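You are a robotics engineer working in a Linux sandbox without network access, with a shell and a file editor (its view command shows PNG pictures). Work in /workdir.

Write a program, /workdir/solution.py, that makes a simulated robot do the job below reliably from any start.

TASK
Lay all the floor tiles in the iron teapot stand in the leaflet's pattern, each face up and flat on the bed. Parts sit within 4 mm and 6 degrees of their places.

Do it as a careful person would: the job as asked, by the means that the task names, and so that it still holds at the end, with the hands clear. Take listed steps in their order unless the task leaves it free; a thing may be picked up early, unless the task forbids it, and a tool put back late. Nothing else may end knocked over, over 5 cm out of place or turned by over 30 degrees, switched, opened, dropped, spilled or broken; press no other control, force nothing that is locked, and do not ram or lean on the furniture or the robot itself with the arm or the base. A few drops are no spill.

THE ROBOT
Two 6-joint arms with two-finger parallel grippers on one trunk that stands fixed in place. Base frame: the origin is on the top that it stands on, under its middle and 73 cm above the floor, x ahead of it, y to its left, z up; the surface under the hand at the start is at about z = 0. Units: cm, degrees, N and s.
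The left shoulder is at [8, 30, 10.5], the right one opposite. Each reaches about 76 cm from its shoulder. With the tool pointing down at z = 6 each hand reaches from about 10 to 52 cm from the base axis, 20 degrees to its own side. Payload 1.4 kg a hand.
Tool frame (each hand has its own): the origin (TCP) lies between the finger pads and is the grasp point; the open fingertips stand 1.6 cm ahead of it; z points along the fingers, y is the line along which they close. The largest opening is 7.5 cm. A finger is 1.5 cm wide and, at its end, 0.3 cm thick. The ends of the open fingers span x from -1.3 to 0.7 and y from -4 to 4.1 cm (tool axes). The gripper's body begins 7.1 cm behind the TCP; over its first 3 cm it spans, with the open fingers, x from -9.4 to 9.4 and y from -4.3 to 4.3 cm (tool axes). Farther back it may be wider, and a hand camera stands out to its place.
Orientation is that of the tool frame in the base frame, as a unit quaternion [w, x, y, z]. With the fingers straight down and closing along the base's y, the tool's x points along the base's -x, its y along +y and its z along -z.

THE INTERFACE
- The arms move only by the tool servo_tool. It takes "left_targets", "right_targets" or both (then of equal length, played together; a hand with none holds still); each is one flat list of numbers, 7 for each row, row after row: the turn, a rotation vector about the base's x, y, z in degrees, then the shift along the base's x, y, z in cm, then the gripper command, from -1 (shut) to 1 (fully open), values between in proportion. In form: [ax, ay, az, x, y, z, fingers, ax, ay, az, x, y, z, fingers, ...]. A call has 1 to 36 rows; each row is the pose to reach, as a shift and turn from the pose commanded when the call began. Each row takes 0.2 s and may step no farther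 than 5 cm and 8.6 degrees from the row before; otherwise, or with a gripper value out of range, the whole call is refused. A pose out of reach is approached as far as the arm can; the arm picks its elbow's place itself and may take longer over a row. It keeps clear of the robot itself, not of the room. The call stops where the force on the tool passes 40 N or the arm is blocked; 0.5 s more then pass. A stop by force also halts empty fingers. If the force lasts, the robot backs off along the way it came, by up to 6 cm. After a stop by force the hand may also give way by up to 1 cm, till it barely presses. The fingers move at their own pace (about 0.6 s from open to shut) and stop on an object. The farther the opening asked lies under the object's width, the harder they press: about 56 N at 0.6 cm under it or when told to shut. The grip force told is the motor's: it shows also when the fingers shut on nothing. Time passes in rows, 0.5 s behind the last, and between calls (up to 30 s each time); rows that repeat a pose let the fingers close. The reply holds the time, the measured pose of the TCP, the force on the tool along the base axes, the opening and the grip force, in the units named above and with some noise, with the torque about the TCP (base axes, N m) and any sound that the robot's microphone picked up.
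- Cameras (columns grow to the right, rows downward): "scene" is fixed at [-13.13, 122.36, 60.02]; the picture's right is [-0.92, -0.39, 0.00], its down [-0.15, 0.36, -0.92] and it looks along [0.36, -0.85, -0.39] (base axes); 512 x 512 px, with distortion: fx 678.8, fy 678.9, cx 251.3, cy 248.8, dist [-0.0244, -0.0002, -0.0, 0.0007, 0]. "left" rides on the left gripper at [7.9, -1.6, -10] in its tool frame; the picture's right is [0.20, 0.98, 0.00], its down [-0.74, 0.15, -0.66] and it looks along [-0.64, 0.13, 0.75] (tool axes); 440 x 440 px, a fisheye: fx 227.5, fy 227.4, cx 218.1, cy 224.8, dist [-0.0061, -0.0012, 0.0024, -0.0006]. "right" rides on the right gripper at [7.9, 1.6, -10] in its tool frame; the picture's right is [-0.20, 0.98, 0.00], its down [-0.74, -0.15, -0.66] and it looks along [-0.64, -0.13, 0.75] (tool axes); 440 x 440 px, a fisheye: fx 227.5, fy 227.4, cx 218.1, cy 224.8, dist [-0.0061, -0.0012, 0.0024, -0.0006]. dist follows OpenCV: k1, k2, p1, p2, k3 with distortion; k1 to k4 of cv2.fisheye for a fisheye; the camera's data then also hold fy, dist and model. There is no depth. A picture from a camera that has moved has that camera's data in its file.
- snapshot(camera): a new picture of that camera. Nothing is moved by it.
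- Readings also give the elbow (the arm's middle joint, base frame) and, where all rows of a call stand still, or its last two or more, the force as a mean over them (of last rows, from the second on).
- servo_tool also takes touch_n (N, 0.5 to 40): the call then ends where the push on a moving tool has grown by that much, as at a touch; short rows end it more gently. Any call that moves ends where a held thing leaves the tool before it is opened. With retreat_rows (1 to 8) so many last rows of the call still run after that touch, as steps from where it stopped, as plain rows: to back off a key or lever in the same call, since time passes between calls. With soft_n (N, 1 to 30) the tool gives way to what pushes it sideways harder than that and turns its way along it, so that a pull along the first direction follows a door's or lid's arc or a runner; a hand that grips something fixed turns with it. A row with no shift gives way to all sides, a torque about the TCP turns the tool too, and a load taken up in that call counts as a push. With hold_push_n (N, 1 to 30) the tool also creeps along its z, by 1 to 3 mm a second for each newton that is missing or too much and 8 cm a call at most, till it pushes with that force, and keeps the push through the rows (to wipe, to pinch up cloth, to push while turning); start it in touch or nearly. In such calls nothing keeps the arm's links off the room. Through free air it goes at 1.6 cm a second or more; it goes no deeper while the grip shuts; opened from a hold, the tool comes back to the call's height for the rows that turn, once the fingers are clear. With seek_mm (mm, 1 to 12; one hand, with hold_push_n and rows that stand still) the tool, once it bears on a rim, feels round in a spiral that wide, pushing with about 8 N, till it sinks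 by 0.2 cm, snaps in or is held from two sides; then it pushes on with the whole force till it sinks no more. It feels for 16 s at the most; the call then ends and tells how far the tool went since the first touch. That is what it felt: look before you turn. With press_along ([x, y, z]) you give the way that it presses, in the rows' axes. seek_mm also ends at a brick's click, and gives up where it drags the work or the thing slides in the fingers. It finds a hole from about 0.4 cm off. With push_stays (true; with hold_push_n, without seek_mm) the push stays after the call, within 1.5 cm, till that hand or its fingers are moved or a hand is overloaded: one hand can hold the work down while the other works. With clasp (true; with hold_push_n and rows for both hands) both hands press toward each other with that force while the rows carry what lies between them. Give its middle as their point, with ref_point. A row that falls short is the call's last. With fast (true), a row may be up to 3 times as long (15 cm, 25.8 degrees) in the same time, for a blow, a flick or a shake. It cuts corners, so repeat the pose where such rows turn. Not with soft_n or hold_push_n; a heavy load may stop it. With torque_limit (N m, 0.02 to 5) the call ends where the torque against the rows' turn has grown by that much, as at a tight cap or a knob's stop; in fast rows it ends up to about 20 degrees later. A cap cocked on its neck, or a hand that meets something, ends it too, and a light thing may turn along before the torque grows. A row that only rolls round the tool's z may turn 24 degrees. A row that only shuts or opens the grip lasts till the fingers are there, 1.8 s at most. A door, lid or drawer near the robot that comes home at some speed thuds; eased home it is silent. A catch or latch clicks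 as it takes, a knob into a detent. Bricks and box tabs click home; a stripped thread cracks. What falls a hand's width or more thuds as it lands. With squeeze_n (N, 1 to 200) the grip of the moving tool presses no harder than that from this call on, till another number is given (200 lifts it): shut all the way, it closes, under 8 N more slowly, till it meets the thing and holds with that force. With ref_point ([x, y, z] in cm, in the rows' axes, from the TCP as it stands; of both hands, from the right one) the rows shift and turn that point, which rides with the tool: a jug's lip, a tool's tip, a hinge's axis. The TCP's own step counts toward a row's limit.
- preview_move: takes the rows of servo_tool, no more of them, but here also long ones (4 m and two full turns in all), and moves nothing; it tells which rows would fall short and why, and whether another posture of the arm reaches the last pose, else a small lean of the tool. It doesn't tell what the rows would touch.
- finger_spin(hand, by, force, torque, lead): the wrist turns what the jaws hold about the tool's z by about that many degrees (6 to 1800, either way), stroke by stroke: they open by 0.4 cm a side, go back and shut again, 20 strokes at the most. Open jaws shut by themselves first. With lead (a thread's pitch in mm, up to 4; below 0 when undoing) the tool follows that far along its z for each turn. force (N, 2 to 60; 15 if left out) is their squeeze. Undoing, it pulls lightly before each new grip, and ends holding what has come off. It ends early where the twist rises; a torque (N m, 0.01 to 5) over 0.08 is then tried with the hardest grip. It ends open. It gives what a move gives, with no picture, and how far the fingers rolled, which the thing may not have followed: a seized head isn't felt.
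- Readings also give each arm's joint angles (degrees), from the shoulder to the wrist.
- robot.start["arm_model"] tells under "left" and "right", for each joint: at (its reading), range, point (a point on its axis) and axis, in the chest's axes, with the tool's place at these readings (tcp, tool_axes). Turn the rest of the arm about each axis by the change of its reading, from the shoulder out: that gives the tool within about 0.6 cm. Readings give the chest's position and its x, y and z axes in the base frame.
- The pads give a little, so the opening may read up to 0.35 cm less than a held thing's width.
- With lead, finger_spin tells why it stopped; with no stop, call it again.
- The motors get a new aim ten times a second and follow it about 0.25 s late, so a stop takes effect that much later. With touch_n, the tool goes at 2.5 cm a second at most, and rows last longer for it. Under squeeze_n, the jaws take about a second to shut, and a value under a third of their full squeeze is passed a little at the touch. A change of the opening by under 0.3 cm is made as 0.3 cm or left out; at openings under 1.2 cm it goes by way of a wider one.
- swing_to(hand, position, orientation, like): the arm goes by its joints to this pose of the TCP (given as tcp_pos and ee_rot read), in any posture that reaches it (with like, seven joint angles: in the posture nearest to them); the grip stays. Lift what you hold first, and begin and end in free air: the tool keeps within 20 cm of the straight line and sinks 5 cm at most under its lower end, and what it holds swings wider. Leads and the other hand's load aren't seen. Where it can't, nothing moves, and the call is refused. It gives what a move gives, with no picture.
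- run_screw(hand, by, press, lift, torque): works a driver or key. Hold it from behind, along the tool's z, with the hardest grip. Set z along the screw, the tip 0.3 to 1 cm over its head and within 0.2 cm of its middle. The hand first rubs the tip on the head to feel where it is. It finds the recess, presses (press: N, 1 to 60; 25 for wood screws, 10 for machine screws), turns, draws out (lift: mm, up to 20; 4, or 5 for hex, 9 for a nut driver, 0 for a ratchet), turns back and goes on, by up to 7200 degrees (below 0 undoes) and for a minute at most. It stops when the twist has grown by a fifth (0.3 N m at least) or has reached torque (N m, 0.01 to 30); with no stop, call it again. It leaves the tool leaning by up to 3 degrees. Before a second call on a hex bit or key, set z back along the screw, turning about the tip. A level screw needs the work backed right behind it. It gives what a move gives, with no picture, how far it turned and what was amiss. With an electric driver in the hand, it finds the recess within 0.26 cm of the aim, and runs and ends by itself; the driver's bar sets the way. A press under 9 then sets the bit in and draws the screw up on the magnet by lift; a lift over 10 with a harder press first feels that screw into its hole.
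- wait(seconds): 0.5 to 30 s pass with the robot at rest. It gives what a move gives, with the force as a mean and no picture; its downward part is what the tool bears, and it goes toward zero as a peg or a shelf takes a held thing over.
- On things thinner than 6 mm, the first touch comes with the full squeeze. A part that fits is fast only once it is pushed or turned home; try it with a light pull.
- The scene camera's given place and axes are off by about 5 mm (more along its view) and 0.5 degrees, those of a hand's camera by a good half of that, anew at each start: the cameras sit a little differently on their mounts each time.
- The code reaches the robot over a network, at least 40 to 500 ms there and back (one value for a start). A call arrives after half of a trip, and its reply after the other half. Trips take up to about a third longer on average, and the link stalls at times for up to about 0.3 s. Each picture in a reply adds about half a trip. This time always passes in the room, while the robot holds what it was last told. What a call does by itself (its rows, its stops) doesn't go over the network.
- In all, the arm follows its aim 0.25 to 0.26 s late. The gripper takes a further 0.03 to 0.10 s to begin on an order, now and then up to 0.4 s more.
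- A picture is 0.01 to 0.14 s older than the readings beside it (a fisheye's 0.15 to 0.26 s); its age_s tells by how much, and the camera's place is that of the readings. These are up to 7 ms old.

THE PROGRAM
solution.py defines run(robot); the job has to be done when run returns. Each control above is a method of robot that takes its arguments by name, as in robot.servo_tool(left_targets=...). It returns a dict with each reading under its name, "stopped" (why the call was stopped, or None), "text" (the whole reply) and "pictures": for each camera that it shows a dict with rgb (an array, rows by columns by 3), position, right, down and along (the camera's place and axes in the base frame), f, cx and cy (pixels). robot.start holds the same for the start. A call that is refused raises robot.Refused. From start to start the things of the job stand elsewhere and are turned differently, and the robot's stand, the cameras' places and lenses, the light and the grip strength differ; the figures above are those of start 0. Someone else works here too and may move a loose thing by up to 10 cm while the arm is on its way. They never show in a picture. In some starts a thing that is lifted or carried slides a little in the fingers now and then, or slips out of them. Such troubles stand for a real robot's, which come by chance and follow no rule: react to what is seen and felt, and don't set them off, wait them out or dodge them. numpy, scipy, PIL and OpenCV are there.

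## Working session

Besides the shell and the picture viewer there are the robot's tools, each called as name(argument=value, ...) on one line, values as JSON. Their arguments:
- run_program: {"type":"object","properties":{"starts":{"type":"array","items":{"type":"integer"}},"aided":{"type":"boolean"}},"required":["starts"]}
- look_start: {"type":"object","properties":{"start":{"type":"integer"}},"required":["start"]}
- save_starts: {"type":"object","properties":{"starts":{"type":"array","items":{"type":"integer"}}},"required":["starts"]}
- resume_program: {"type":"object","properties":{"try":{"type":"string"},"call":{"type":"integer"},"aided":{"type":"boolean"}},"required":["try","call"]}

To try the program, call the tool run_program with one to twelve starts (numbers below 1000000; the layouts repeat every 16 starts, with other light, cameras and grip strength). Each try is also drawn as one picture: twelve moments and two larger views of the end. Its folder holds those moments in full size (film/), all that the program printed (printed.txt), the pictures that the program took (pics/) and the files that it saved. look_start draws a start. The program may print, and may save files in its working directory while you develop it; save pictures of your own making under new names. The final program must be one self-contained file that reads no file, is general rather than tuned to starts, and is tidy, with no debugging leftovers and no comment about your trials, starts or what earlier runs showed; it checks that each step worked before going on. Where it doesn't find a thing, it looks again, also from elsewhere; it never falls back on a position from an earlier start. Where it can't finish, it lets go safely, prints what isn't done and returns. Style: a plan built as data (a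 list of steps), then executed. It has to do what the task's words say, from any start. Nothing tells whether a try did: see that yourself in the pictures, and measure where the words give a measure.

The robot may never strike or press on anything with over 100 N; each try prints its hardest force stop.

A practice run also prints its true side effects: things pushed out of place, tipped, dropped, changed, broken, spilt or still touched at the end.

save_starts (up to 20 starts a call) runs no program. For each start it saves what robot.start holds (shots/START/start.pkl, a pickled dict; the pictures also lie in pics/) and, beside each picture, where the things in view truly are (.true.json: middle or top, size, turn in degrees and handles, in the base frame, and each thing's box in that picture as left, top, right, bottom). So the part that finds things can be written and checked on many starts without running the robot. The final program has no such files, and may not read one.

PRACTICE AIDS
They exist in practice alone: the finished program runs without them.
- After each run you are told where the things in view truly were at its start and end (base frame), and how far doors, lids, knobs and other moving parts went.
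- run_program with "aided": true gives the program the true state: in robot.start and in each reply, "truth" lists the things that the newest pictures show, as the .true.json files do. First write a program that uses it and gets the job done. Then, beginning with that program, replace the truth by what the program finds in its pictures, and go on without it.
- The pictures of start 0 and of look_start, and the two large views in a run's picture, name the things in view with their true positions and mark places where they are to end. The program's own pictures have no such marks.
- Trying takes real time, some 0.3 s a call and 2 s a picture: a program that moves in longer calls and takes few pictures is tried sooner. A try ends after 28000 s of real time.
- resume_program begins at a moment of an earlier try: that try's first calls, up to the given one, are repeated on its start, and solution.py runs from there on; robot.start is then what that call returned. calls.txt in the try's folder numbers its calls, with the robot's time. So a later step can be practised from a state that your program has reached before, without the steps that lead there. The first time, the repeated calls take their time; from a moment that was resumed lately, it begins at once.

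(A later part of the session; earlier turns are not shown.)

```bash
cd /workdir && cat src/80_skills.py
```

```text
# ------------------------------------------------------------------------------------ the work

SQUEEZE = 15  # N
TOLERANCE = 0.5, 7  # cm and degrees: what the task allows, and what a picture may be off by
FEELING = 0.13 * np.array([0 * X, X, -X, Y, -Y])
# Postures close to an arm's foot, to look from before anything is known:
# the first joint's angle, the fingertips' height, the hand's tilt and its roll.
FIRST_LOOKS = [(-90, 14, 0, 0), (-35, 14, 0, 0), (20, 14, 0, 0), (75, 14, 0, 0), (60, 22, 35, 0),
               (20, 22, 35, 0), (-15, 22, 35, 0), (-50, 22, 35, 0), (-45, 12, 0, -100), (50, 12, 0, 100)]


class Worker:
    """The steps of the job. Each one checks its result and raises Trouble if that is wrong."""

    def __init__(self, robot):
        self.world = World(robot, [Arm(robot, "left", 1), Arm(robot, "right", -1)])
        self.mover = Mover(self.world)
        self.choose = Chooser(self.world, self.mover)
        self.surveys = 0

    # Finding things

    def survey(self):
        """Looks all round from both arms, and learns their errors and where things are."""
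        world, mover, views = self.world, self.mover, []
        askew, self.surveys = 12 * ((self.surveys + 1) % 3 - 1), self.surveys + 1

        def go(arm, q):
            mover.follow(arm, mover.sweep(arm, arm.commanded(), q))
        for arm in world.arms:
            if world.stand:
                mover.park(arm)
            go(arm, arm.posture(arm.joints[0], 17, 14))
            mover.find_aim(arm, arm.commanded())
        for arm in world.arms:
            for heading, up, tilt, roll in FIRST_LOOKS:
                go(arm, arm.posture(heading * DEG, 17, up, tilt * DEG, (roll + askew) * DEG))
                views.append(world.picture(arm))
            go(arm, arm.parked)
        world.learn(views)
        self.count_tiles()

    def looks(self, point, count):
        """Pictures of a point, each from another side."""
        for arm, hand in islice(self.choose.viewpoints(point), count):
            try:
                self.mover.travel(arm, hand)
            except NoWay:
                continue
            if arm.grip < OPEN and not self.world.held(arm):
                arm.set_fingers(OPEN)
            yield self.world.look(arm)

    def confirm(self, tile):
        """Looks at a tile from close by, and forgets it if it isn't there."""
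        point = self.world.pose(tile)[:3, 3] + THICK * Z
        for view in self.looks(point, 4 if tile.bearer else 2):
            if tile.seen_in is view or tile not in self.world.things:
                return
        self.world.forget(tile)

    def find_stand(self):
        world = self.world
        if not any(map(world.shows_stand, self.looks(world.pose(world.stand)[:3, 3], 20))):
            raise Trouble("the stand isn't to be seen")

    def search_near(self, point):
        """Looks at a place from several sides, for tiles that may have fallen onto something."""
        world = self.world
        before = Counter({tile: tile.trust for tile in world.tiles})
        views = list(self.looks(point, 5))
        for tile in world.tiles:
            if (tile.kind in world.lost_at and not tile.bearer and apart(world.pose(tile), shift(point)) < 9
                    and tile.trust - before[tile] < len(views) - 1):
                world.forget(tile)
        for kind in world.missing().elements() if views else ():
            seek(world, kind, views, point)

    def count_tiles(self):
        """Makes sure of doubtful tiles and looks for missing ones, unless a fallen one may cover them."""
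        world, stand = self.world, self.world.pose(self.world.stand)
        near = [apply(stand, x * X + RIM * Z) for x in (-7, 7) if world.counted]
        afar = [apply(stand @ level(0, 0, n * np.pi / 4), out * X) for out in (40, 22) for n in range(8)]
        for number, point in enumerate(list(world.lost_at.values())):
            if not world.fallen and (number == 0 or world.missing()):
                self.search_near(point)
        while not world.fallen:
            for tile in sorted(world.tiles, key=lambda tile: (tile.trust > 2, -tile.nearest)):
                if world.is_doubtful(tile):
                    self.confirm(tile)
            if not world.missing():
                world.counted, world.lost_at = True, {}
                return self.choose.note_table()
            if near:
                self.search_near(near.pop())
            elif afar:
                list(self.looks(afar.pop(), 1))
            else:
                raise Trouble("not found: " + ", ".join(kind.name for kind in world.missing()))

    # Fetching

    def gather(self):
        """Brings the tiles that lie beyond an upright grip's reach nearer, the nearest first."""
        world, choose = self.world, self.choose

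        def distance(tile):
            return choose.reach_of(world.pose(tile))
        for _ in range(50):
            far = sorted((tile for tile in world.loose()
                          if distance(tile) > 42 and not choose.grips_on(tile)), key=distance)
            if not far:
                return
            if far[0].nearest > CLOSE_UP + 8:
                self.confirm(far[0])
                far[0].nearest = CLOSE_UP
            else:
                self.make_handy(far, PATTERN)
            self.count_tiles()
        raise Trouble("some tiles are still out of reach")

    def make_handy(self, tiles, slots):
        """Moves one of the tiles to where it is better placed for one of the slots."""
        for tile in tiles:
            takes = self.choose.grips_on(tile, SLANTED)
            wanted = {grip: cost for slot in slots if slot.kind is tile.kind
                      for grip, cost in self.choose.grips_in(slot).items()}
            carry = self.choose.aside(tile, takes, wanted) or self.choose.aside(tile, takes)
            if carry:
                self.take(tile, carry.take)
                return self.set_aside(carry)
        for tile in tiles:
            push = self.choose.push(tile)
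            if push:
                return self.push(push)
        self.confirm(tiles[0])
        raise Trouble(f"no hand can get at a {tiles[0].kind.name}")

    def arrive(self, arm, hand, tile, opening=0.0):
        """Travels to over a pose and makes sure of the tile there; tells how far off that lies."""
        world, expected = self.world, self.world.pose(tile)
        self.mover.travel(arm, above(arm, hand))
        if not self.mover.gets_to(arm, opening, hand):
            raise NoWay(f"the {arm.name} hand can't come down to a {tile.kind.name}")
        if not world.shows_tile(world.look(arm), tile):
            tile.trust = 1
            raise Trouble(f"a {tile.kind.name} isn't to be seen where it lay")
        if not is_near(world.pose(tile), expected, 1.0, 10):
            raise Trouble(f"a {tile.kind.name} doesn't lie as it was last seen")
        return shift((world.pose(tile) - expected)[:3, 3])

    def push(self, push):
        """Draws the shut fingertips along the table, and a tile before them."""
        world, mover, arm, tile = self.world, self.mover, push.arm, push.thing
        tile.failures.update([arm, push.manner])
        arm.set_fingers(0, squeeze_n=SQUEEZE)
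        start = self.arrive(arm, push.start, tile) @ push.start
        press = 0.2 + 1.4 * np.sin(tilt_of(start)) ** 4
        way = [mover.reach(arm, shift(part * push.stroke) @ start)
               for part in np.linspace(0.05, 1, 24) ** 1.5]
        mover.alight(arm, start)
        mover.trail(arm, [q + mover.by_shoulder(arm, q, press) for q in way])
        mover.lift_off(arm)
        pushed = shift(push.stroke - RUN_UP * unit(push.stroke)) @ world.pose(tile)
        world.put(tile, level(*flatten(pushed)), doubts(1.5, 0.005, 0.02, 20))
        tile.failures.clear()
        if world.look(arm) is not tile.seen_in:
            self.confirm(tile)

    def tow_stand(self):
        """Draws the stand a little nearer if it stands where some of its slots are out of reach."""
        world, mover = self.world, self.mover
        for _ in range(3):
            push = self.choose.out_of_reach() and self.choose.tow()
            if not push:
                return
            push.arm.set_fingers(0, squeeze_n=SQUEEZE)
            mover.travel(push.arm, above(push.arm, push.start))
            mover.alight(push.arm, push.start)
            mover.shove(push.arm, push.stroke)
            mover.glide(push.arm, push.arm.hand(push.arm.joints))
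            mover.lift_off(push.arm)
            world.put(world.stand, shift(push.stroke) @ world.pose(world.stand), LYING)
            world.stir()
            self.find_stand()

    def take(self, tile, grip):
        """Pinches a tile by its upper edge, measures how it sits in the fingers and lifts it."""
        world, mover, arm, width = self.world, self.mover, grip.arm, width_of(tile.kind)
        tile.failures[grip] += 1
        arm.grip = OPEN
        self.arrive(arm, world.pose(tile) @ grip.pose(), tile, width + SLACKS[0])
        slack = self.choose.slack(grip, tile.kind, world.pose(tile), mover.gauge(arm, [tile]))
        if not slack:
            raise Trouble(f"no room for the fingers at a {tile.kind.name}")
        arm.set_fingers(width + slack)
        if grip.tilt in UPRIGHT or tile in world.fallen:
            mover.settle(arm, mover.reach(arm, world.pose(tile) @ grip.pose()), 0.16, 0.09)
        else:
            mover.alight(arm, world.pose(tile) @ grip.pose())
        arm.set_fingers(0, squeeze_n=SQUEEZE)
        world.loosen(tile, ASKEW if tile in world.fallen else doubts(0.12, 0, 0, 1.5))
        measured = world.look(arm) is tile.seen_in
        if abs(arm.opening - width) > 0.3 or tile not in world.things:
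            raise Trouble(f"the fingers missed a {tile.kind.name}")
        if measured:
            world.put(tile, world.pose(tile), doubts(0.02, 0.02, 0.3, 0.3), arm)
        else:
            world.put(tile, world.hand(arm) @ inv(grip.pose()), 1.5 * ASKEW, arm)
        mover.lift_off(arm)
        tile.failures.clear()

    def hand_for(self, tile, goal):
        """The pose of the hand that puts the held tile at the goal."""
        return goal @ inv(self.world.pose(tile)) @ self.world.hand(tile.bearer)

    def let_go(self, tile, bearer=None):
        """Leaves the held tile on the table or in the stand, and looks how it lies."""
        world, arm = self.world, tile.bearer
        lying = level(*flatten(world.pose(tile)), BED if bearer else 0.0)
        world.put(tile, lying, SET_DOWN, bearer)
        arm.set_fingers(arm.opening + 0.7)
        self.mover.lift_off(arm)
        arm.set_fingers(OPEN)
        if world.look(arm) is not tile.seen_in:
            self.confirm(tile)
        if tile not in world.things:
            raise Trouble(f"a {tile.kind.name} doesn't lie where it was set down")

    def set_aside(self, carry):
        tile, arm = carry.tile, carry.take.arm
        self.mover.travel(arm, above(arm, carry.goal @ carry.leave.pose()))
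        self.world.look(arm)
        if not self.choose.is_free(placed(tile.kind.outline, carry.goal), tile, 0.5):
            raise Trouble(f"the spot for a {tile.kind.name} is taken")
        self.mover.alight(arm, self.hand_for(tile, tile.kind.turned_like(carry.goal, self.world.pose(tile))))
        self.let_go(tile)

    # Laying

    def lay(self, slot):
        """Puts a tile into the slot unless one is there, and sets it right."""
        world = self.world
        if not world.tile_in(slot):
            self.tow_stand()
            self.make_room(slot)
            self.bring(slot)
        for _ in range(3):
            if not world.lies_right(slot, 0.33, 4.5):
                self.set_right(slot)
        tile = world.tile_in(slot)
        if tile and not world.lies_right(slot, *TOLERANCE) and self.choose.grips_on(tile):
            world.unlay(tile)
        if not world.tile_in(slot):
            raise Trouble(f"the {slot} isn't in its place")

    def make_room(self, slot):
        """Pushes back the laid tiles that crowd a slot."""
        for other in PATTERN:
            tile, entry = self.world.tile_in(other), placed(slot.kind.outline, self.choose.way_in(slot))
            if tile and gap(entry, self.world.outline(tile)) < 0.05:
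                self.set_right(other)

    def bring(self, slot):
        world, kind = self.world, slot.kind
        for _ in range(8):
            if kind in world.missing():
                raise Trouble(f"a {kind.name} has gone from its place")
            carry = self.choose.into(slot, world.loose(kind))
            if carry:
                break
            self.make_handy(world.loose(kind), [slot])
        else:
            raise Trouble(f"no grip brings a {kind.name} into its place")
        tile, arm = carry.tile, carry.take.arm
        self.take(tile, carry.take)
        self.mover.travel(arm, above(arm, world.pose(world.stand) @ slot.pose @ carry.leave.pose()))
        self.check_hold(tile)
        self.insert(tile, slot)
        self.centre(tile, slot)
        self.let_go(tile, world.stand)
        if tile.support < 0.95:
            Seeker(world, tile, list(self.looks(world.pose(tile)[:3, 3] + THICK * Z, 3))).check_flat()

    def check_hold(self, tile):
        """Looks at the tile in the fingers and at the stand under it."""
        world = self.world
        view = world.look(tile.bearer)
        slip = world.state[tile.part]
        if tile.seen_in is not view or norm(slip[:3]) > 0.55 or norm(slip[3:]) > 6 * DEG:
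            raise Trouble(f"a {tile.kind.name} has slipped in the fingers")
        if not world.shows_stand(view):
            raise Trouble("the stand isn't where it was")

    def hover(self, tile, goal, height):
        """Settles the held tile where the shoulder alone will lower it to its goal."""
        mover, arm = self.mover, tile.bearer

        def posture():
            low = mover.reach(arm, self.hand_for(tile, goal()))
            return low - mover.by_shoulder(arm, low, height)
        for _ in range(3):
            mover.settle(arm, posture(), 0.05, 0.2)
            self.check_hold(tile)
            miss = untwist(inv(arm.hand(posture())) @ arm.hand(arm.joints))
            if max(norm(miss[:2]), abs(miss[5]) * tile.kind.radius) < 0.07:
                return

    def insert(self, tile, slot):
        """Lowers the held tile into its slot, feeling round for the way in if it catches."""
        world, mover, arm = self.world, self.mover, tile.bearer
        height = BED + THICK + 0.65 - slot.mouth

        def mouth():
            return slot.kind.turned_like(self.choose.way_in(slot), world.pose(tile))
        self.hover(tile, mouth, height)
        mover.sink(arm, height + 0.3)
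        for offset in FEELING:
            if self.depth_in(tile, slot) > 0.25:
                break
            mover.unload(arm)
            self.check_hold(tile)
            mover.slide(arm, world.pose(tile), mouth() @ shift(offset))
            mover.sink(arm, 0.5)
        world.stir()
        self.check_hold(tile)
        if self.depth_in(tile, slot) < 0.2 or apart(world.pose(tile), mouth()) > 1:
            raise Trouble("it doesn't go in")

    def depth_in(self, tile, slot):
        """How far the highest corner of the held tile's underside is below the slot's mouth."""
        return slot.mouth - apply(self.world.pose(tile), raised(tile.kind.outline, 0))[:, 2].max()

    def centre(self, tile, slot):
        """Slides the held tile, just clear of what bore it, to its exact place."""
        world, mover, arm = self.world, self.mover, tile.bearer
        mover.unload(arm)
        for _ in range(2):
            mover.slide(arm, world.pose(tile), world.goal(tile, slot.aim))
            self.check_hold(tile)
            if apart(world.pose(tile), world.goal(tile, slot.aim)) < 0.09:
                break
        if self.depth_in(tile, slot) < 0.1:
            mover.sink(arm, 0.2)
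        if self.depth_in(tile, slot) < 0.1:
            raise Trouble("it doesn't go in")
        world.stir()

    def nudge(self, push):
        """Pushes a tile by a measured length with the shut fingertips."""
        world, mover, arm, tile = self.world, self.mover, push.arm, push.thing
        arm.set_fingers(0, squeeze_n=SQUEEZE)
        q = mover.reach(arm, self.arrive(arm, push.start, tile) @ push.start)
        mover.settle(arm, q - mover.by_shoulder(arm, q, 1.7), 0.07, 0.3)
        mover.sink(arm, 1.7)
        mover.unload(arm)
        mover.slide(arm, world.hand(arm), level(*flatten(shift(push.stroke) @ push.start)))
        mover.lift_off(arm)
        arm.set_fingers(OPEN)
        world.stir()
        pushed = shift(push.stroke - NUDGE_GAP * unit(push.stroke)) @ world.pose(tile)
        world.put(tile, pushed, 1.3 * SET_DOWN, tile.bearer)

    def set_right(self, slot):
        tile = self.world.tile_in(slot)
        push = tile and self.choose.toward(tile, self.world.goal(tile, slot.aim))
        if push:
            self.nudge(push)
            self.confirm(tile)

    def inspect(self):
        """Looks at every tile in the stand once more, and sets right what isn't."""
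        last_seen = {tile: tile.seen_in for tile in self.world.laid}
        for tile, view in last_seen.items():
            if tile.seen_in is view:
                self.confirm(tile)
        for slot in PATTERN:
            self.lay(slot)
        wrong = [str(slot) for slot in PATTERN if not self.world.lies_right(slot, *TOLERANCE)]
        if wrong:
            raise Trouble("not right: " + ", ".join(wrong))

    # After trouble

    def recover(self):
        """Frees the hands, finds the stand and the tiles again and picks up those that have fallen."""
        world = self.world
        if not world.counted:
            return
        self.raise_hands()
        self.find_stand()
        self.empty_hands()
        for stray in set(world.laid) - set(map(world.tile_in, PATTERN)):
            world.unlay(stray)
        for _ in range(6):
            self.count_tiles()
            self.park_hands()
            if not world.fallen:
                return
            self.rescue(world.fallen[0])
        raise Trouble("a fallen tile can't be picked up")

    def rescue(self, tile):
        """Lays a fallen tile face up on the bare table, or else pushes it to where it has more room."""
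        world, choose = self.world, self.choose
        carry = choose.aside(tile, choose.grips_on(tile) or choose.grips_on(tile, SLANTED))
        if not carry:
            push = choose.clearing(tile)
            if push:
                self.nudge(push)
            return world.forget(tile)
        self.take(tile, carry.take)
        world.stir()
        if tile.kind in TILES or carry.take.tilt not in UPRIGHT:
            return self.set_aside(carry)
        if not tile.back:
            self.hand_over(tile)
        return self.put_down(tile)

    def hand_over(self, tile):
        """Passes a tile that is held from its back to the other hand."""
        mover, giver, taker = self.mover, tile.bearer, self.mover.other(tile.bearer)
        first = self.hand_for(tile, np.eye(4))
        holds = {giver: first, taker: second_hold(tile.kind, first)}
        meeting = self.choose.meeting(tile, holds)
        near, back = ({arm: mover.reach(arm, meeting @ hold @ step) for arm, hold in holds.items()}
                      for step in (np.eye(4), STEP_BACK))
        taker.grip = OPEN
        for arm in holds:
            mover.swing(arm, back[arm])
        try:
            for arm in holds:
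                mover.settle(arm, near[arm], 0.12, 0.12, limit=1.0)
            taker.set_fingers(0, squeeze_n=SQUEEZE)
            if taker.opening < 1:
                raise Trouble(f"the {taker.name} hand missed a {tile.kind.name}")
            self.world.put(tile, meeting, ASKEW, taker)
        finally:
            mover.other(tile.bearer).set_fingers(OPEN)
            for arm in (mover.other(tile.bearer), tile.bearer):
                mover.glide(arm, arm.hand(back[arm]))

    def put_down(self, tile):
        """Leaves the held tile on the table. If it was overturned, it then has to be found anew."""
        mover, arm, hold = self.mover, tile.bearer, self.hand_for(tile, np.eye(4))
        hand = None if tile.kind in TILES else self.choose.leaning(tile, hold)
        if hand is not None:
            mover.travel(arm, above(arm, hand))
            mover.alight(arm, hand)
            self.world.forget(tile)
            self.world.lost_at[tile.kind.proper] = hand[:3, 3]
            arm.set_fingers(arm.opening + 1)
            for stop in ways_out(hand):
                mover.glide(arm, arm.hand(mover.reach(arm, stop)))
            return
        degrees, tilt = round(flatten(hold)[2] / (90 * DEG)) % 4 * 90, round(np.arcsin(hold[2, 0]) / DEG)
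        carry = self.choose.aside(tile, {Grip(arm, degrees, tilt, tile.kind.height): 0})
        if carry:
            self.set_aside(carry)
        else:
            mover.sink(arm, 2)
            self.let_go(tile)

    def raise_hands(self):
        for arm in self.world.arms:
            tile = self.world.held(arm)
            if tile:
                arm.set_fingers(0)
                if arm.opening < 1:
                    self.world.forget(tile)
            elif arm.opening > arm.grip + 0.5:
                arm.set_fingers(arm.opening + 0.7)
            self.mover.rise(arm)
            if arm.adrift:
                self.mover.regain(arm)

    def empty_hands(self):
        for tile in filter(None, map(self.world.held, self.world.arms)):
            self.put_down(tile)

    def park_hands(self):
        for arm in self.world.arms:
            self.mover.park(arm)

    def clear_hands(self):
        self.raise_hands()
        self.empty_hands()
        self.park_hands()
```

```bash
cd /workdir && cat src/20_things.py src/70_choices.py
```

```text
# ------------------------------------------------------------------------------------ the things

THICK, BEVEL, BED, RIM = 1.2, 0.04, 1.42, 2.1
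FLOORS = (0, THICK, BED, RIM, BED + THICK)  # the heights that things may rest at
STAND_OUTSIDE, STAND_INSIDE = rectangle(27.65, 13.25), rectangle(26.1, 11.7)
HANDLES, WITHIN_BORDERS = rectangle(32.9, 7.0), rectangle(21.7, 7.3)
TABLE, GREEN, WARM, LIGHT, DARK, BLUE, OTHER, BEIGE = range(8)  # what a pixel's colour looks like
BACK_TONE = (0.12, 0.22, 0.02)


class Edges:
    """Points along a thing's edges, with the normals of the two faces that meet there."""

    def __init__(self, lines):
        rows = [(a + at * unit(b - a), unit(b - a), first, second, weight, number)
                for number, (a, b, first, second, weight) in enumerate(lines)
                for at in np.linspace(0.25, norm(b - a) - 0.25, int(6 + 1.5 * norm(b - a)))]
        self.points, self.along, self.first, self.second, self.weight, self.line = map(
            np.array, zip(*rows))
        self.column = np.unique(self.points[:, :2].round(3), axis=0, return_inverse=True)[1].ravel()


def wall_edges(outline, low, high, low_weight):
    for a, b, normal in sides(outline):
        yield np.r_[a, high], np.r_[b, high], Z, normal, 1.0
        yield np.r_[a, low], np.r_[b, low], normal, normal, low_weight


@dataclass(eq=False)
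class Kind:
    """A kind of thing. Its tone is its brightness, warmth and greenness beside the table."""
    name: str
    outline: np.ndarray
    period: float
    colour: int
    tone: tuple
    height: float = THICK
    edges: Edges = None
    roof: tuple = (1, 1, 1)  # the share of its height at one end, in the middle and at the other end
    proper: "Kind" = None  # what an overturned tile is when it lies face up

    def __post_init__(self):
        outline, height = self.outline, self.height
        self.proper, self.radius = self.proper or self, norm(outline, axis=1).max()
        corners = self.roofed(raised(np.vstack([outline, outline * [0, 1]]), 0, height))
        self.corners, self.solid = corners[ConvexHull(corners).vertices], faces(corners)
        edges = self.edges = self.edges or Edges(wall_edges(outline, 0.05, height - 0.03, 0.5))
        edges.points, ahead = self.roofed(edges.points), self.roofed(edges.points + 0.01 * edges.along)
        edges.along = unit(ahead - edges.points)
        self.inset = edges.points - 0.25 * edges.second if height == THICK else None
        self.border = edges.points[edges.weight == 1]
        self.ring = np.vstack([np.linspace([*a, 0], [*b, 0], int(norm(b - a)) + 3) + 1.5 * normal
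                               for a, b, normal in sides(outline)])
        grid = np.mgrid[-1:1:12j, -1:1:12j].reshape(2, -1).T * outline.max(0)
        self.top = self.roofed(raised(grid[outside(faces(outline), grid) < -0.25], height))

    def roofed(self, points):
        share = np.interp(points[:, 0] / self.outline[:, 0].max(), [-1, 0, 1], self.roof)
        return np.c_[points[:, :2], share * points[:, 2]]

    def overturned(self):
        """The kinds that a tile makes when it lies on its face or stands on a side."""
        yield replace(self, name=f"{self.name} on its face", colour=BEIGE, tone=BACK_TONE, edges=None,
                      outline=self.outline - BEVEL * np.sign(self.outline))
        length, width = np.ptp(self.outline, axis=0)
        ways = [(length, width, (1, 1, 1))]
        if len(self.outline) == 3:
            ways = [(length, width, (0, 1, 0)), (length / 2 ** 0.5, width / 2 ** 0.5, (2, 1, 0))]
        for foot, height, roof in ways:
            yield replace(self, name=f"{self.name} on its edge", outline=rectangle(foot, THICK),
                          period=2 * np.pi, height=height, edges=None, roof=roof)

    def lies_flat(self, frame, floor):
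        return abs(apply(frame, raised(self.outline, 0))[:, 2] - floor).max() < 0.35

    def turned_like(self, frame, other):
        """Of the poses that look the same as the frame, the one nearest to the other."""
        yaw = flatten(inv(frame) @ other)[2]
        return frame @ level(0, 0, yaw - wrap(yaw, self.period))


STAND = Kind("stand", STAND_OUTSIDE, np.pi, GREEN, (-0.08, -0.02, 0.12), RIM,
             Edges([*wall_edges(STAND_OUTSIDE, 0.95, 2.06, 0.2),
                    *wall_edges(STAND_INSIDE[::-1], BED, 2.06, 0.2)]))
LONG = Kind("long border", rectangle(21.5, 2.1), np.pi, WARM, (-0.43, 0.49, -0.09))
SHORT = Kind("short border", rectangle(11.5, 2.1), np.pi, WARM, (0.17, 0.6, 0.12))
SMALL = Kind("small triangle", triangle(4.9), 2 * np.pi, LIGHT, (0.39, 0.16, 0.02))
LARGE = Kind("large triangle", triangle(6.9), 2 * np.pi, DARK, (-0.68, 0.0, -0.04))
RED_FLOWER = Kind("red flower", rectangle(4.98, 4.98), np.pi / 2, WARM, (-0.12, 0.78, -0.06))
BLUE_FLOWER = Kind("blue flower", rectangle(4.98, 4.98), np.pi / 2, BLUE, (0.05, -0.25, 0.0))
BORDERS = (LONG, SHORT)
TILES = (*BORDERS, SMALL, RED_FLOWER, LARGE, BLUE_FLOWER)
RIM_PARTS = [np.array([a, b, d, c])
             for (a, b, _), (c, d, _) in zip(sides(STAND_OUTSIDE), sides(STAND_INSIDE))]
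RIM_SOLIDS = [faces(raised(part, 0.95, 2.0)) for part in RIM_PARTS]
# The stand as seen from above: outlines with their heights.
RELIEF = [(STAND_OUTSIDE, BED), *((part, RIM) for part in RIM_PARTS),
          *((rectangle(2.7, 7.0) + [x, 0], RIM) for x in (-15.1, 15.1))]
STAND_SOLIDS = [faces(raised(outline, 0, top)) for outline, top in RELIEF]

# The leaflet leans back from its front edge, which is its x axis. The wall is behind its foot.
LEAFLET = np.array([[x, y, z] for x in (-21, 21) for y, z in [(0, 0), (15.3, 26.5), (19.3, 0)]])
LEAFLET_PICTURES = np.array(list(product((-13.2, 0, 13.3), (0.16, 0.44, 0.73))))

FOOT_PLATES = [rectangle(7, 20) + [6, y] for y in (30, -30)]
FEET = [rectangle(10, 10), *FOOT_PLATES]  # where the robot stands on the table

# Tiles are set this far outward of their places, to leave room for those that follow.
LEEWAY = {LONG: (0, 0.04), SHORT: (0.04, 0), SMALL: (0.11, 0.09), RED_FLOWER: (0.11, 0),
          LARGE: (0.07, 0.1), BLUE_FLOWER: (0, 0)}


@dataclass(eq=False)
class Slot:
    """A tile's place in the stand."""
    kind: Kind
    x: float
    y: float
    degrees: float

    def __post_init__(self):
        self.pose = level(self.x, self.y, self.degrees * DEG, BED)
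        self.aim = shift([*np.sign([self.x, self.y]) * LEEWAY[self.kind], 0]) @ self.pose
        self.mouth = RIM if self.kind in BORDERS else BED + THICK  # the top of its surround

    def __str__(self):
        return f"{self.kind.name} at ({self.x}, {self.y})"


PATTERN = [
    Slot(LONG, 0, 4.7, 0), Slot(LONG, 0, -4.7, 0),
    Slot(SHORT, 11.9, 0, 90), Slot(SHORT, -11.9, 0, 90),
    Slot(SMALL, 9.885, 2.685, -45), Slot(SMALL, 9.885, -2.685, -135),
    Slot(SMALL, -9.885, 2.685, 45), Slot(SMALL, -9.885, -2.685, 135),
    Slot(RED_FLOWER, 7.2, 0, 45), Slot(RED_FLOWER, -7.2, 0, 45),
    Slot(LARGE, 3.6, 1.82, 180), Slot(LARGE, 3.6, -1.82, 0),
    Slot(LARGE, -3.6, 1.82, 180), Slot(LARGE, -3.6, -1.82, 0),
    Slot(BLUE_FLOWER, 0, 0, 45),
]
NEEDED = Counter(slot.kind for slot in PATTERN)


# ------------------------------------------------------------------------------------ choosing

BITE = 0.32  # how far the visible fingertips reach down a tile's side
BODY_ZONE = 19  # as far ahead as this, the robot's own body may be in a hand's way
SLACKS = (1.6, 1.1, 0.7)  # how much wider than a tile the fingers open, as room allows
STEP_BACK = shift(6 * Z)  # where the hands wait before and after passing a tile
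RUN_UP, NUDGE_GAP = 1.0, 0.45  # a push and a nudge begin this far behind a tile
# The hand's tilts, in degrees.
UPRIGHT = (0, 12, -12)
SLANTED = (*UPRIGHT, 25, -25, 35, -35, 43)
LEANS = (0, 57, -57)
STAND_OFFS = [(7, 0), (8, 20), (12, 35), (22, 45), (35, 55)]  # distances and tilts to look from
PUSHING = (-35, -20, 0, 20, 35, 45, 52, 58, 62, 64, 66, 68)


@dataclass(frozen=True)
class Grip:
    """A way to pinch a tile: across its width, or from a triangle's tip to its long side."""
    arm: Arm
    degrees: int
    tilt: int
    height: float

    def pose(self):
        """The hand in the tile's frame."""
        depth = BITE if self.tilt in UPRIGHT else 1.3 * BITE
        return level(0, 0, self.degrees * DEG, self.height * (1 - depth / THICK)) @ turn(-self.tilt * DEG * Y)

    def same_as(self, other, kind):
        turned = wrap((self.degrees - other.degrees) * DEG, kind.period)
        return (self.arm, self.tilt) == (other.arm, other.tilt) and abs(turned) < DEG


@dataclass
class Carry:
    """A tile is taken with one grip and set down so that the hand has the other at the goal."""
    tile: Thing
    take: Grip
    leave: Grip
    goal: np.ndarray
    cost: float


@dataclass
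class Push:
    """The shut fingers move from a pose along a stroke, and a thing before them."""
    thing: Thing
    arm: Arm
    start: np.ndarray
    stroke: np.ndarray
    manner: tuple = ()


def width_of(kind):
    return np.ptp(kind.outline[:, 1])


def second_hold(kind, first):
    """Given a hand's pose in the frame of a tile that it holds from the back, that of the other hand."""
    side = np.sign(first[0, 0])
    if len(kind.outline) == 3:  # by its faces, at the short side where the first hand leaves room
        middle = kind.outline[::2].mean(0) * [side, 1]
        return level(*middle, (270 - 45 * side) * DEG, THICK / 2) @ turn(90 * side * DEG * X) @ shift(-0.9 * Z)
    beside = level(-2.2, 0, 0) if kind.proper in BORDERS else level(0, 0, 90 * DEG)
    return level(0, 0, flatten(first)[2]) @ beside @ turn(np.pi * Y) @ shift(-0.8 * Z)


def ways_out(hand):
    """The poses that draw the fingers from under a leaning tile."""
    away = 4 * hand[:3, 2] * [1, 1, 0.25]
    return shift(away) @ hand, shift(away + 6 * Z) @ hand


class Chooser:
    """Works out which hand can do what."""

    def __init__(self, world, mover):
        self.world, self.mover = world, mover
        self.table = np.array([(0, 0), *(arm.base[:2] for arm in world.arms)])
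        self.setbacks, self.random = 0, np.random.default_rng(0)

    def whim(self):
        """A chance addition to a cost, so that a choice that keeps failing gives way to another."""
        return self.random.uniform(0, max(0, self.setbacks - 1))

    def note_table(self):
        """Wherever a thing has lain there is table, and in between too."""
        self.table = np.vstack([self.table, *map(self.world.outline, [self.world.stand, *self.world.loose()])])

    def is_free(self, outline, thing, margin):
        """Whether an outline lies on the table, with a margin to all but the thing."""
        world = self.world
        others = [*FEET, *(world.outline(other) for other in world.things if thing not in (other, other.bearer))]
        if thing is not world.stand:
            others.append(placed(HANDLES, world.pose(world.stand)))
        return (outside(faces(self.table), outline).max() < 2 and self.from_leaflet(outline) > margin
                and all(gap(outline, other) > margin for other in others))

    def from_leaflet(self, outline):
        leaflet = self.world.leaflet
        return np.inf if leaflet is None else gap(outline, apply(leaflet, LEAFLET[[0, 3, 5, 2]])[:, :2])

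    def reach_of(self, frame):
        return min(apart(frame, shift(arm.base)) for arm in self.world.arms)

    def slack(self, grip, kind, frame, room):
        """How much wider than the tile the fingers can open there; zero if they don't fit."""
        q = self.mover.joints_for(grip.arm, frame @ grip.pose())
        return next((more for more in SLACKS if room(q, width_of(kind) + more + 0.3) > 0), 0)

    def grips(self, kind, frame, ignore, tilts=UPRIGHT):
        """The possible grips on a tile that lies at the frame, each with its cost."""
        found = {}
        for arm in self.world.arms:
            room = self.mover.gauge(arm, ignore)
            for degrees, tilt in product(range(0, 360, 90 if kind.period < 2 else 180), tilts):
                grip = Grip(arm, degrees, tilt, kind.height)
                low, high = (self.mover.joints_for(arm, hand)
                             for hand in (frame @ grip.pose(), above(arm, frame @ grip.pose())))
                slack = low is not None and self.slack(grip, kind, frame, room)
                if slack and room(high, OPEN) > 0:
                    strain = max(0, 50 - low[2] / DEG) / 10 + max(0, abs(low[5]) / DEG - 100) / 10
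                    found[grip] = abs(tilt) / 8 + strain - slack + apart(frame, shift(arm.base)) / 30
        return found

    def grips_on(self, tile, tilts=UPRIGHT):
        """The grips that can take a tile from where it lies, each with its cost."""
        frame, opening = self.world.pose(tile), width_of(tile.kind) + SLACKS[0]
        return {grip: cost + 2 * tile.failures[grip] + self.whim()
                for grip, cost in self.grips(tile.kind, frame, [tile], tilts).items()
                if tile.failures[grip] < 2 and (
                    frame[0, 3] > BODY_ZONE or self.mover.gets_to(grip.arm, opening, frame @ grip.pose()))}

    def grips_in(self, slot, offset=0):
        """The grips that can leave a tile in a slot, were the stand shifted by the offset."""
        stand = self.world.stand
        laid = [tile for tile in self.world.tiles if tile.bearer]
        return self.grips(slot.kind, self.world.pose(stand) @ shift(offset) @ slot.pose, [stand, *laid])

    def out_of_reach(self, offset=0):
        return [slot for slot in PATTERN if not (self.world.tile_in(slot) or self.grips_in(slot, offset))]

    @staticmethod
    def carries(tile, takes, leaves, goal):
        return [Carry(tile, take, leave, goal, takes[take] + leaves[leave])
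                for take, leave in product(takes, leaves) if take.same_as(leave, tile.kind)]

    def into(self, slot, tiles):
        """The easiest way to carry one of the tiles straight into the slot, or None."""
        leaves = self.grips_in(slot)
        return cheapest([carry for tile in tiles
                         for carry in self.carries(tile, self.grips_on(tile), leaves, slot.pose)])

    def spots(self, tile, pairs):
        """Free spots on the table for a tile, those first that are handiest for one of the pairs of arms."""
        here, low, high = self.world.pose(tile)[:2, 3], self.table.min(0), self.table.max(0)

        def bother(spot):
            stretch = min(max(abs(norm(spot - arm.base[:2]) - 29) for arm in pair) for pair in pairs)
            return max(stretch, 6) + 0.15 * norm(spot - here) + max(0, BODY_ZONE - spot[0]) + self.whim()
        grid = np.mgrid[low[0]:high[0]:2.5, low[1]:high[1]:2.5].reshape(2, -1).T if pairs else []
        return (spot for spot in sorted(grid, key=bother)[:300] if self.is_free(spot + rectangle(2, 2), tile, 2))

    def aside(self, tile, takes, wanted=None):
        """A way to a free spot from which the tile can be taken upright, by a wanted grip if given."""
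        kind, here = tile.kind, self.world.pose(tile)
        for spot in self.spots(tile, {(take.arm, grip.arm) for take in takes for grip in wanted or takes}):
            found = []
            for yaw in np.arange(0, kind.period - DEG, 30 * DEG):
                goal = level(*spot, flatten(here)[2] + yaw)
                if self.is_free(placed(kind.outline, goal), tile, 2):
                    leaves = self.grips(kind, goal, [tile], {0} | {take.tilt for take in takes})
                    upright = {grip: cost for grip, cost in leaves.items() if grip.tilt in UPRIGHT}
                    onward = cheapest(self.carries(tile, upright, wanted or upright, None))
                    found += [replace(carry, cost=carry.cost + onward.cost)
                              for carry in self.carries(tile, takes, leaves, goal) if onward]
            if found:
                return cheapest(found)
        return None

    def meeting(self, tile, holds):
        """The pose in the air between the arms in which both hands hold a tile most easily."""
        rooms = {arm: self.mover.gauge(arm, [tile]) for arm in holds}

        def ease(frame, arm):
            near, back = (self.mover.joints_for(arm, frame @ holds[arm] @ step) for step in (np.eye(4), STEP_BACK))
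            if min(rooms[arm](q, OPEN) for q in (near, back)) < 1:
                return -np.inf
            return -(1 / (near - JOINT_LOW) + 1 / (JOINT_HIGH - near)).sum()
        across = sum(arm.side * hold[:3, 2] for arm, hold in holds.items())
        facing = turn(unit(np.cross(across, Y)) * np.arccos(unit(across) @ Y))
        frames = [level(ahead, aside, yaw * DEG, 18) @ turn(spin * DEG * Y) @ facing for ahead, aside, yaw, spin
                  in product((22, 28, 34), (0, 8, -8), (0, 30, -30), range(0, 360, 20))]
        return max(frames, key=lambda frame: min(ease(frame, arm) for arm in holds))

    def leaning(self, tile, hold):
        """A pose of the hand from which the overturned tile in it falls on its back, or None."""
        arm, back = tile.bearer, tile.back * Y if tile.back else Z
        hanging = np.eye(4) if tile.back else inv(hold)
        lean = min((turn(angle * DEG * X) @ hanging for angle in LEANS), key=lambda lean: lean[2, :3] @ back)
        corners = apply(lean, tile.kind.corners)
        foot = np.r_[corners.mean(0)[:2], corners[:, 2].min()]
        ground = (corners - foot)[ConvexHull(corners[:, :2]).vertices, :2]
        room = self.mover.gauge(arm, [tile])
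        for spot in self.spots(tile, [(arm,)]) if lean[2, :3] @ back < -0.5 else ():
            for frame in (level(*spot, yaw * DEG) for yaw in self.random.permutation(12) * 30):
                hand = frame @ shift(-foot) @ lean @ hold
                way = hand, *ways_out(hand)
                if (self.is_free(placed(ground, frame), tile, 1.2)
                        and all(room(self.mover.joints_for(arm, stop), arm.opening + 1) > 0 for stop in way)
                        and self.mover.gets_to(arm, arm.opening, *way)):
                    return hand
        return None

    def strokes(self, tile):
        """The free ways to push a tile: how awkward it then lies, where to begin and the stroke."""
        outline, here = self.world.outline(tile), self.world.pose(tile)
        for angle, length in product(np.arange(16) * np.pi / 8, (1.5, 4.0)):
            along = level(0, 0, angle)[:3, 0]
            if all(self.is_free(outline + part * length * along[:2], tile, margin)
                   for part, margin in [(0.4, -0.1), (0.8, -0.1), (1.2, 0.5)]):
                there = shift(length * along) @ here
                freed = bool(self.grips(tile.kind, there, [tile], SLANTED))
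                behind = outline.mean(0) - np.arange(0, 13, 0.1)[:, None] * along[:2]
                tip = behind[np.argmax(outside(faces(outline), behind) > RUN_UP)]
                way_home = np.array([there[:2, 3], self.nearest_arms(there[:3, 3])[0].base[:2]])
                awkward = (abs(self.reach_of(there) - 29) + max(0, BODY_ZONE - there[0, 3])
                           + 2 * max(0, 7 - self.from_leaflet(way_home)))
                yield awkward - 3 * freed + self.whim(), tip, (RUN_UP + length) * along

    def push(self, tile):
        """The easiest push that frees a tile for the fingers or brings it nearer, or None."""
        rooms = {arm: self.mover.gauge(arm, [tile]) for arm in self.world.arms}
        options = []
        for (cost, tip, stroke), manner in product(self.strokes(tile), product(rooms, PUSHING, (0, 85, -85))):
            arm, tilt, roll = manner
            cost += abs(tilt / 45) ** 3 + abs(roll) / 500 + 2 * tile.failures[arm] + 4 * tile.failures[manner]
            for veer in (0, 18, -18, 35, -35):
                start = (level(*tip, bearing(tip - arm.base[:2]) + veer * DEG, 0.9)
                         @ turn(-tilt * DEG * Y) @ turn(roll * DEG * Z))
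                options.append((cost + abs(veer) / 40, Push(tile, arm, start, stroke, manner)))
        found = []
        for cost, push in sorted(options, key=itemgetter(0)):
            q = self.mover.joints_for(push.arm, push.start) if len(found) < 150 else None
            if q is not None:
                way = (above(push.arm, push.start), *(shift(part * push.stroke) @ push.start for part in (0, 0.5, 1)))
                tight = -min(0, *(rooms[push.arm](self.mover.joints_for(push.arm, hand), 0) for hand in way))
                if tight < 1:
                    found.append((cost + 6 * tight + max(0, 33 - q[2] / DEG) / 4, push))
        return next((push for _, push in sorted(found, key=itemgetter(0))
                     if self.mover.gets_to(push.arm, 0, push.start, shift(push.stroke) @ push.start)), None)

    def nudge(self, tile, wishes):
        """The first wish, a length to push by and a side of the tile, that has room as a push; or None."""
        frame = self.world.pose(tile)
        rooms = {arm: self.mover.gauge(arm) for arm in self.nearest_arms(frame[:3, 3])}
        for length, (a, b, normal) in wishes:
            middle, normal = apply(frame, np.r_[(a + b) / 2, tile.kind.height]), unit(frame[:3, :3] @ normal * [1, 1, 0])
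            for floor, tilt, arm, side in product(FLOORS, UPRIGHT, rooms, (90, -90)):
                start = (level(*(middle + 0.8 * normal)[:2], bearing(normal) + side * DEG, floor + 0.4)
                         @ turn(tilt * DEG * Y))
                if floor < middle[2] - 0.6 and all(rooms[arm](self.mover.joints_for(arm, hand), 0) > 0
                                                   for hand in (start, above(arm, start))):
                    return Push(tile, arm, start, -(NUDGE_GAP + length) * normal)
        return None

    def toward(self, tile, goal):
        """A nudge that takes a tile toward its goal, or None."""
        ends = sides(placed(tile.kind.outline, inv(self.world.pose(tile)) @ goal))
        wishes = [((a + b - c - d) @ normal[:2] / 2, (a, b, normal))
                  for (a, b, normal), (c, d, _) in zip(sides(tile.kind.outline), ends)]
        return self.nudge(tile, sorted((wish for wish in wishes if wish[0] > -0.05), key=lambda wish: -wish[0]))

    def clearing(self, tile):
        """The nudge that gives a fallen tile the most room, or None."""
        world = self.world
        others = [world.outline(other) for other in world.tiles if other is not tile]
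        others += [placed(part, world.pose(world.stand)) for part, top in RELIEF if top > BED]

        def cost(wish):
            length, (_, _, normal) = wish
            there = placed(tile.kind.outline, world.pose(tile) @ shift((0.15 - length) * normal))
            return 0.1 * (length + self.whim()) - min(1.2, *(gap(there, other) for other in others))
        return self.nudge(tile, sorted(product(np.arange(0.3, 3, 0.2), sides(tile.kind.outline)), key=cost))

    def tow(self):
        """The push on the stand's rim or on a laid border that brings most slots within reach, or None."""
        stand = self.world.stand
        borders = [slot.pose[:3, 3] for slot in PATTERN if slot.kind in BORDERS and self.world.tile_in(slot)]
        walls = [side for side in sides(WITHIN_BORDERS[::-1]) if any(side[2] @ at < -1 for at in borders)]
        walls += [*sides(STAND_INSIDE[::-1]), *sides(STAND_OUTSIDE)]

        @cache
        def cost(*offset):
            there = self.world.pose(stand) @ shift(offset)
            return (len(self.out_of_reach(0.7 * np.array(offset))) + 0.02 * self.reach_of(there)
                    + 0.1 * norm(offset) - 1.5 * self.is_free(placed(STAND_OUTSIDE, there), stand, 1))
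        return self.nudge(stand, sorted(product((2.0, 4.0), walls), key=lambda wish: cost(*-wish[0] * wish[1][2])))

    def way_in(self, slot):
        """Where a tile is to enter its slot, clear of its neighbours."""
        world = self.world
        stand, outline = world.pose(world.stand), placed(slot.kind.outline, slot.aim)
        others = [placed(tile.kind.outline, inv(stand) @ world.pose(tile)) for tile in world.laid]
        others = [other for other in others + RIM_PARTS if gap(outline, other) < 0.9]

        def cost(offset):
            tight = [max(0.0, 0.27 - gap(outline + offset, other)) for other in others]
            return 6 * norm(tight) ** 2 + norm(offset) ** 2
        best = minimize(cost, np.zeros(2), method="Powell", options={"xtol": 0.01}).x
        return stand @ shift([*best.clip(-0.6, 0.6), slot.mouth - BED]) @ slot.aim

    def nearest_arms(self, point):
        return sorted(self.world.arms, key=lambda arm: abs(norm(point - arm.base) - 30))

    def viewpoints(self, point):
        """Arms and postures from which a camera sees the point, the nearest first."""
        rooms = {arm: self.mover.gauge(arm) for arm in self.nearest_arms(point)}
        for aside, (distance, tilt), arm, roll in product((0, 7, -7), STAND_OFFS, rooms, (0, 70, -70)):
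            hand = (level(*point[:2], bearing(point - arm.base), point[2]) @ shift(aside * Y)
                    @ turn(-tilt * DEG * Y) @ turn(roll * DEG * Z) @ shift([3, 0, distance]))
            q = self.mover.joints_for(arm, hand)
            if rooms[arm](q, OPEN) > 0.5 and not self.world.behind_leaflet(point, hand @ arm.mount):
                yield arm, hand


def cheapest(carries):
    return min(carries, key=lambda carry: carry.cost, default=None)
```

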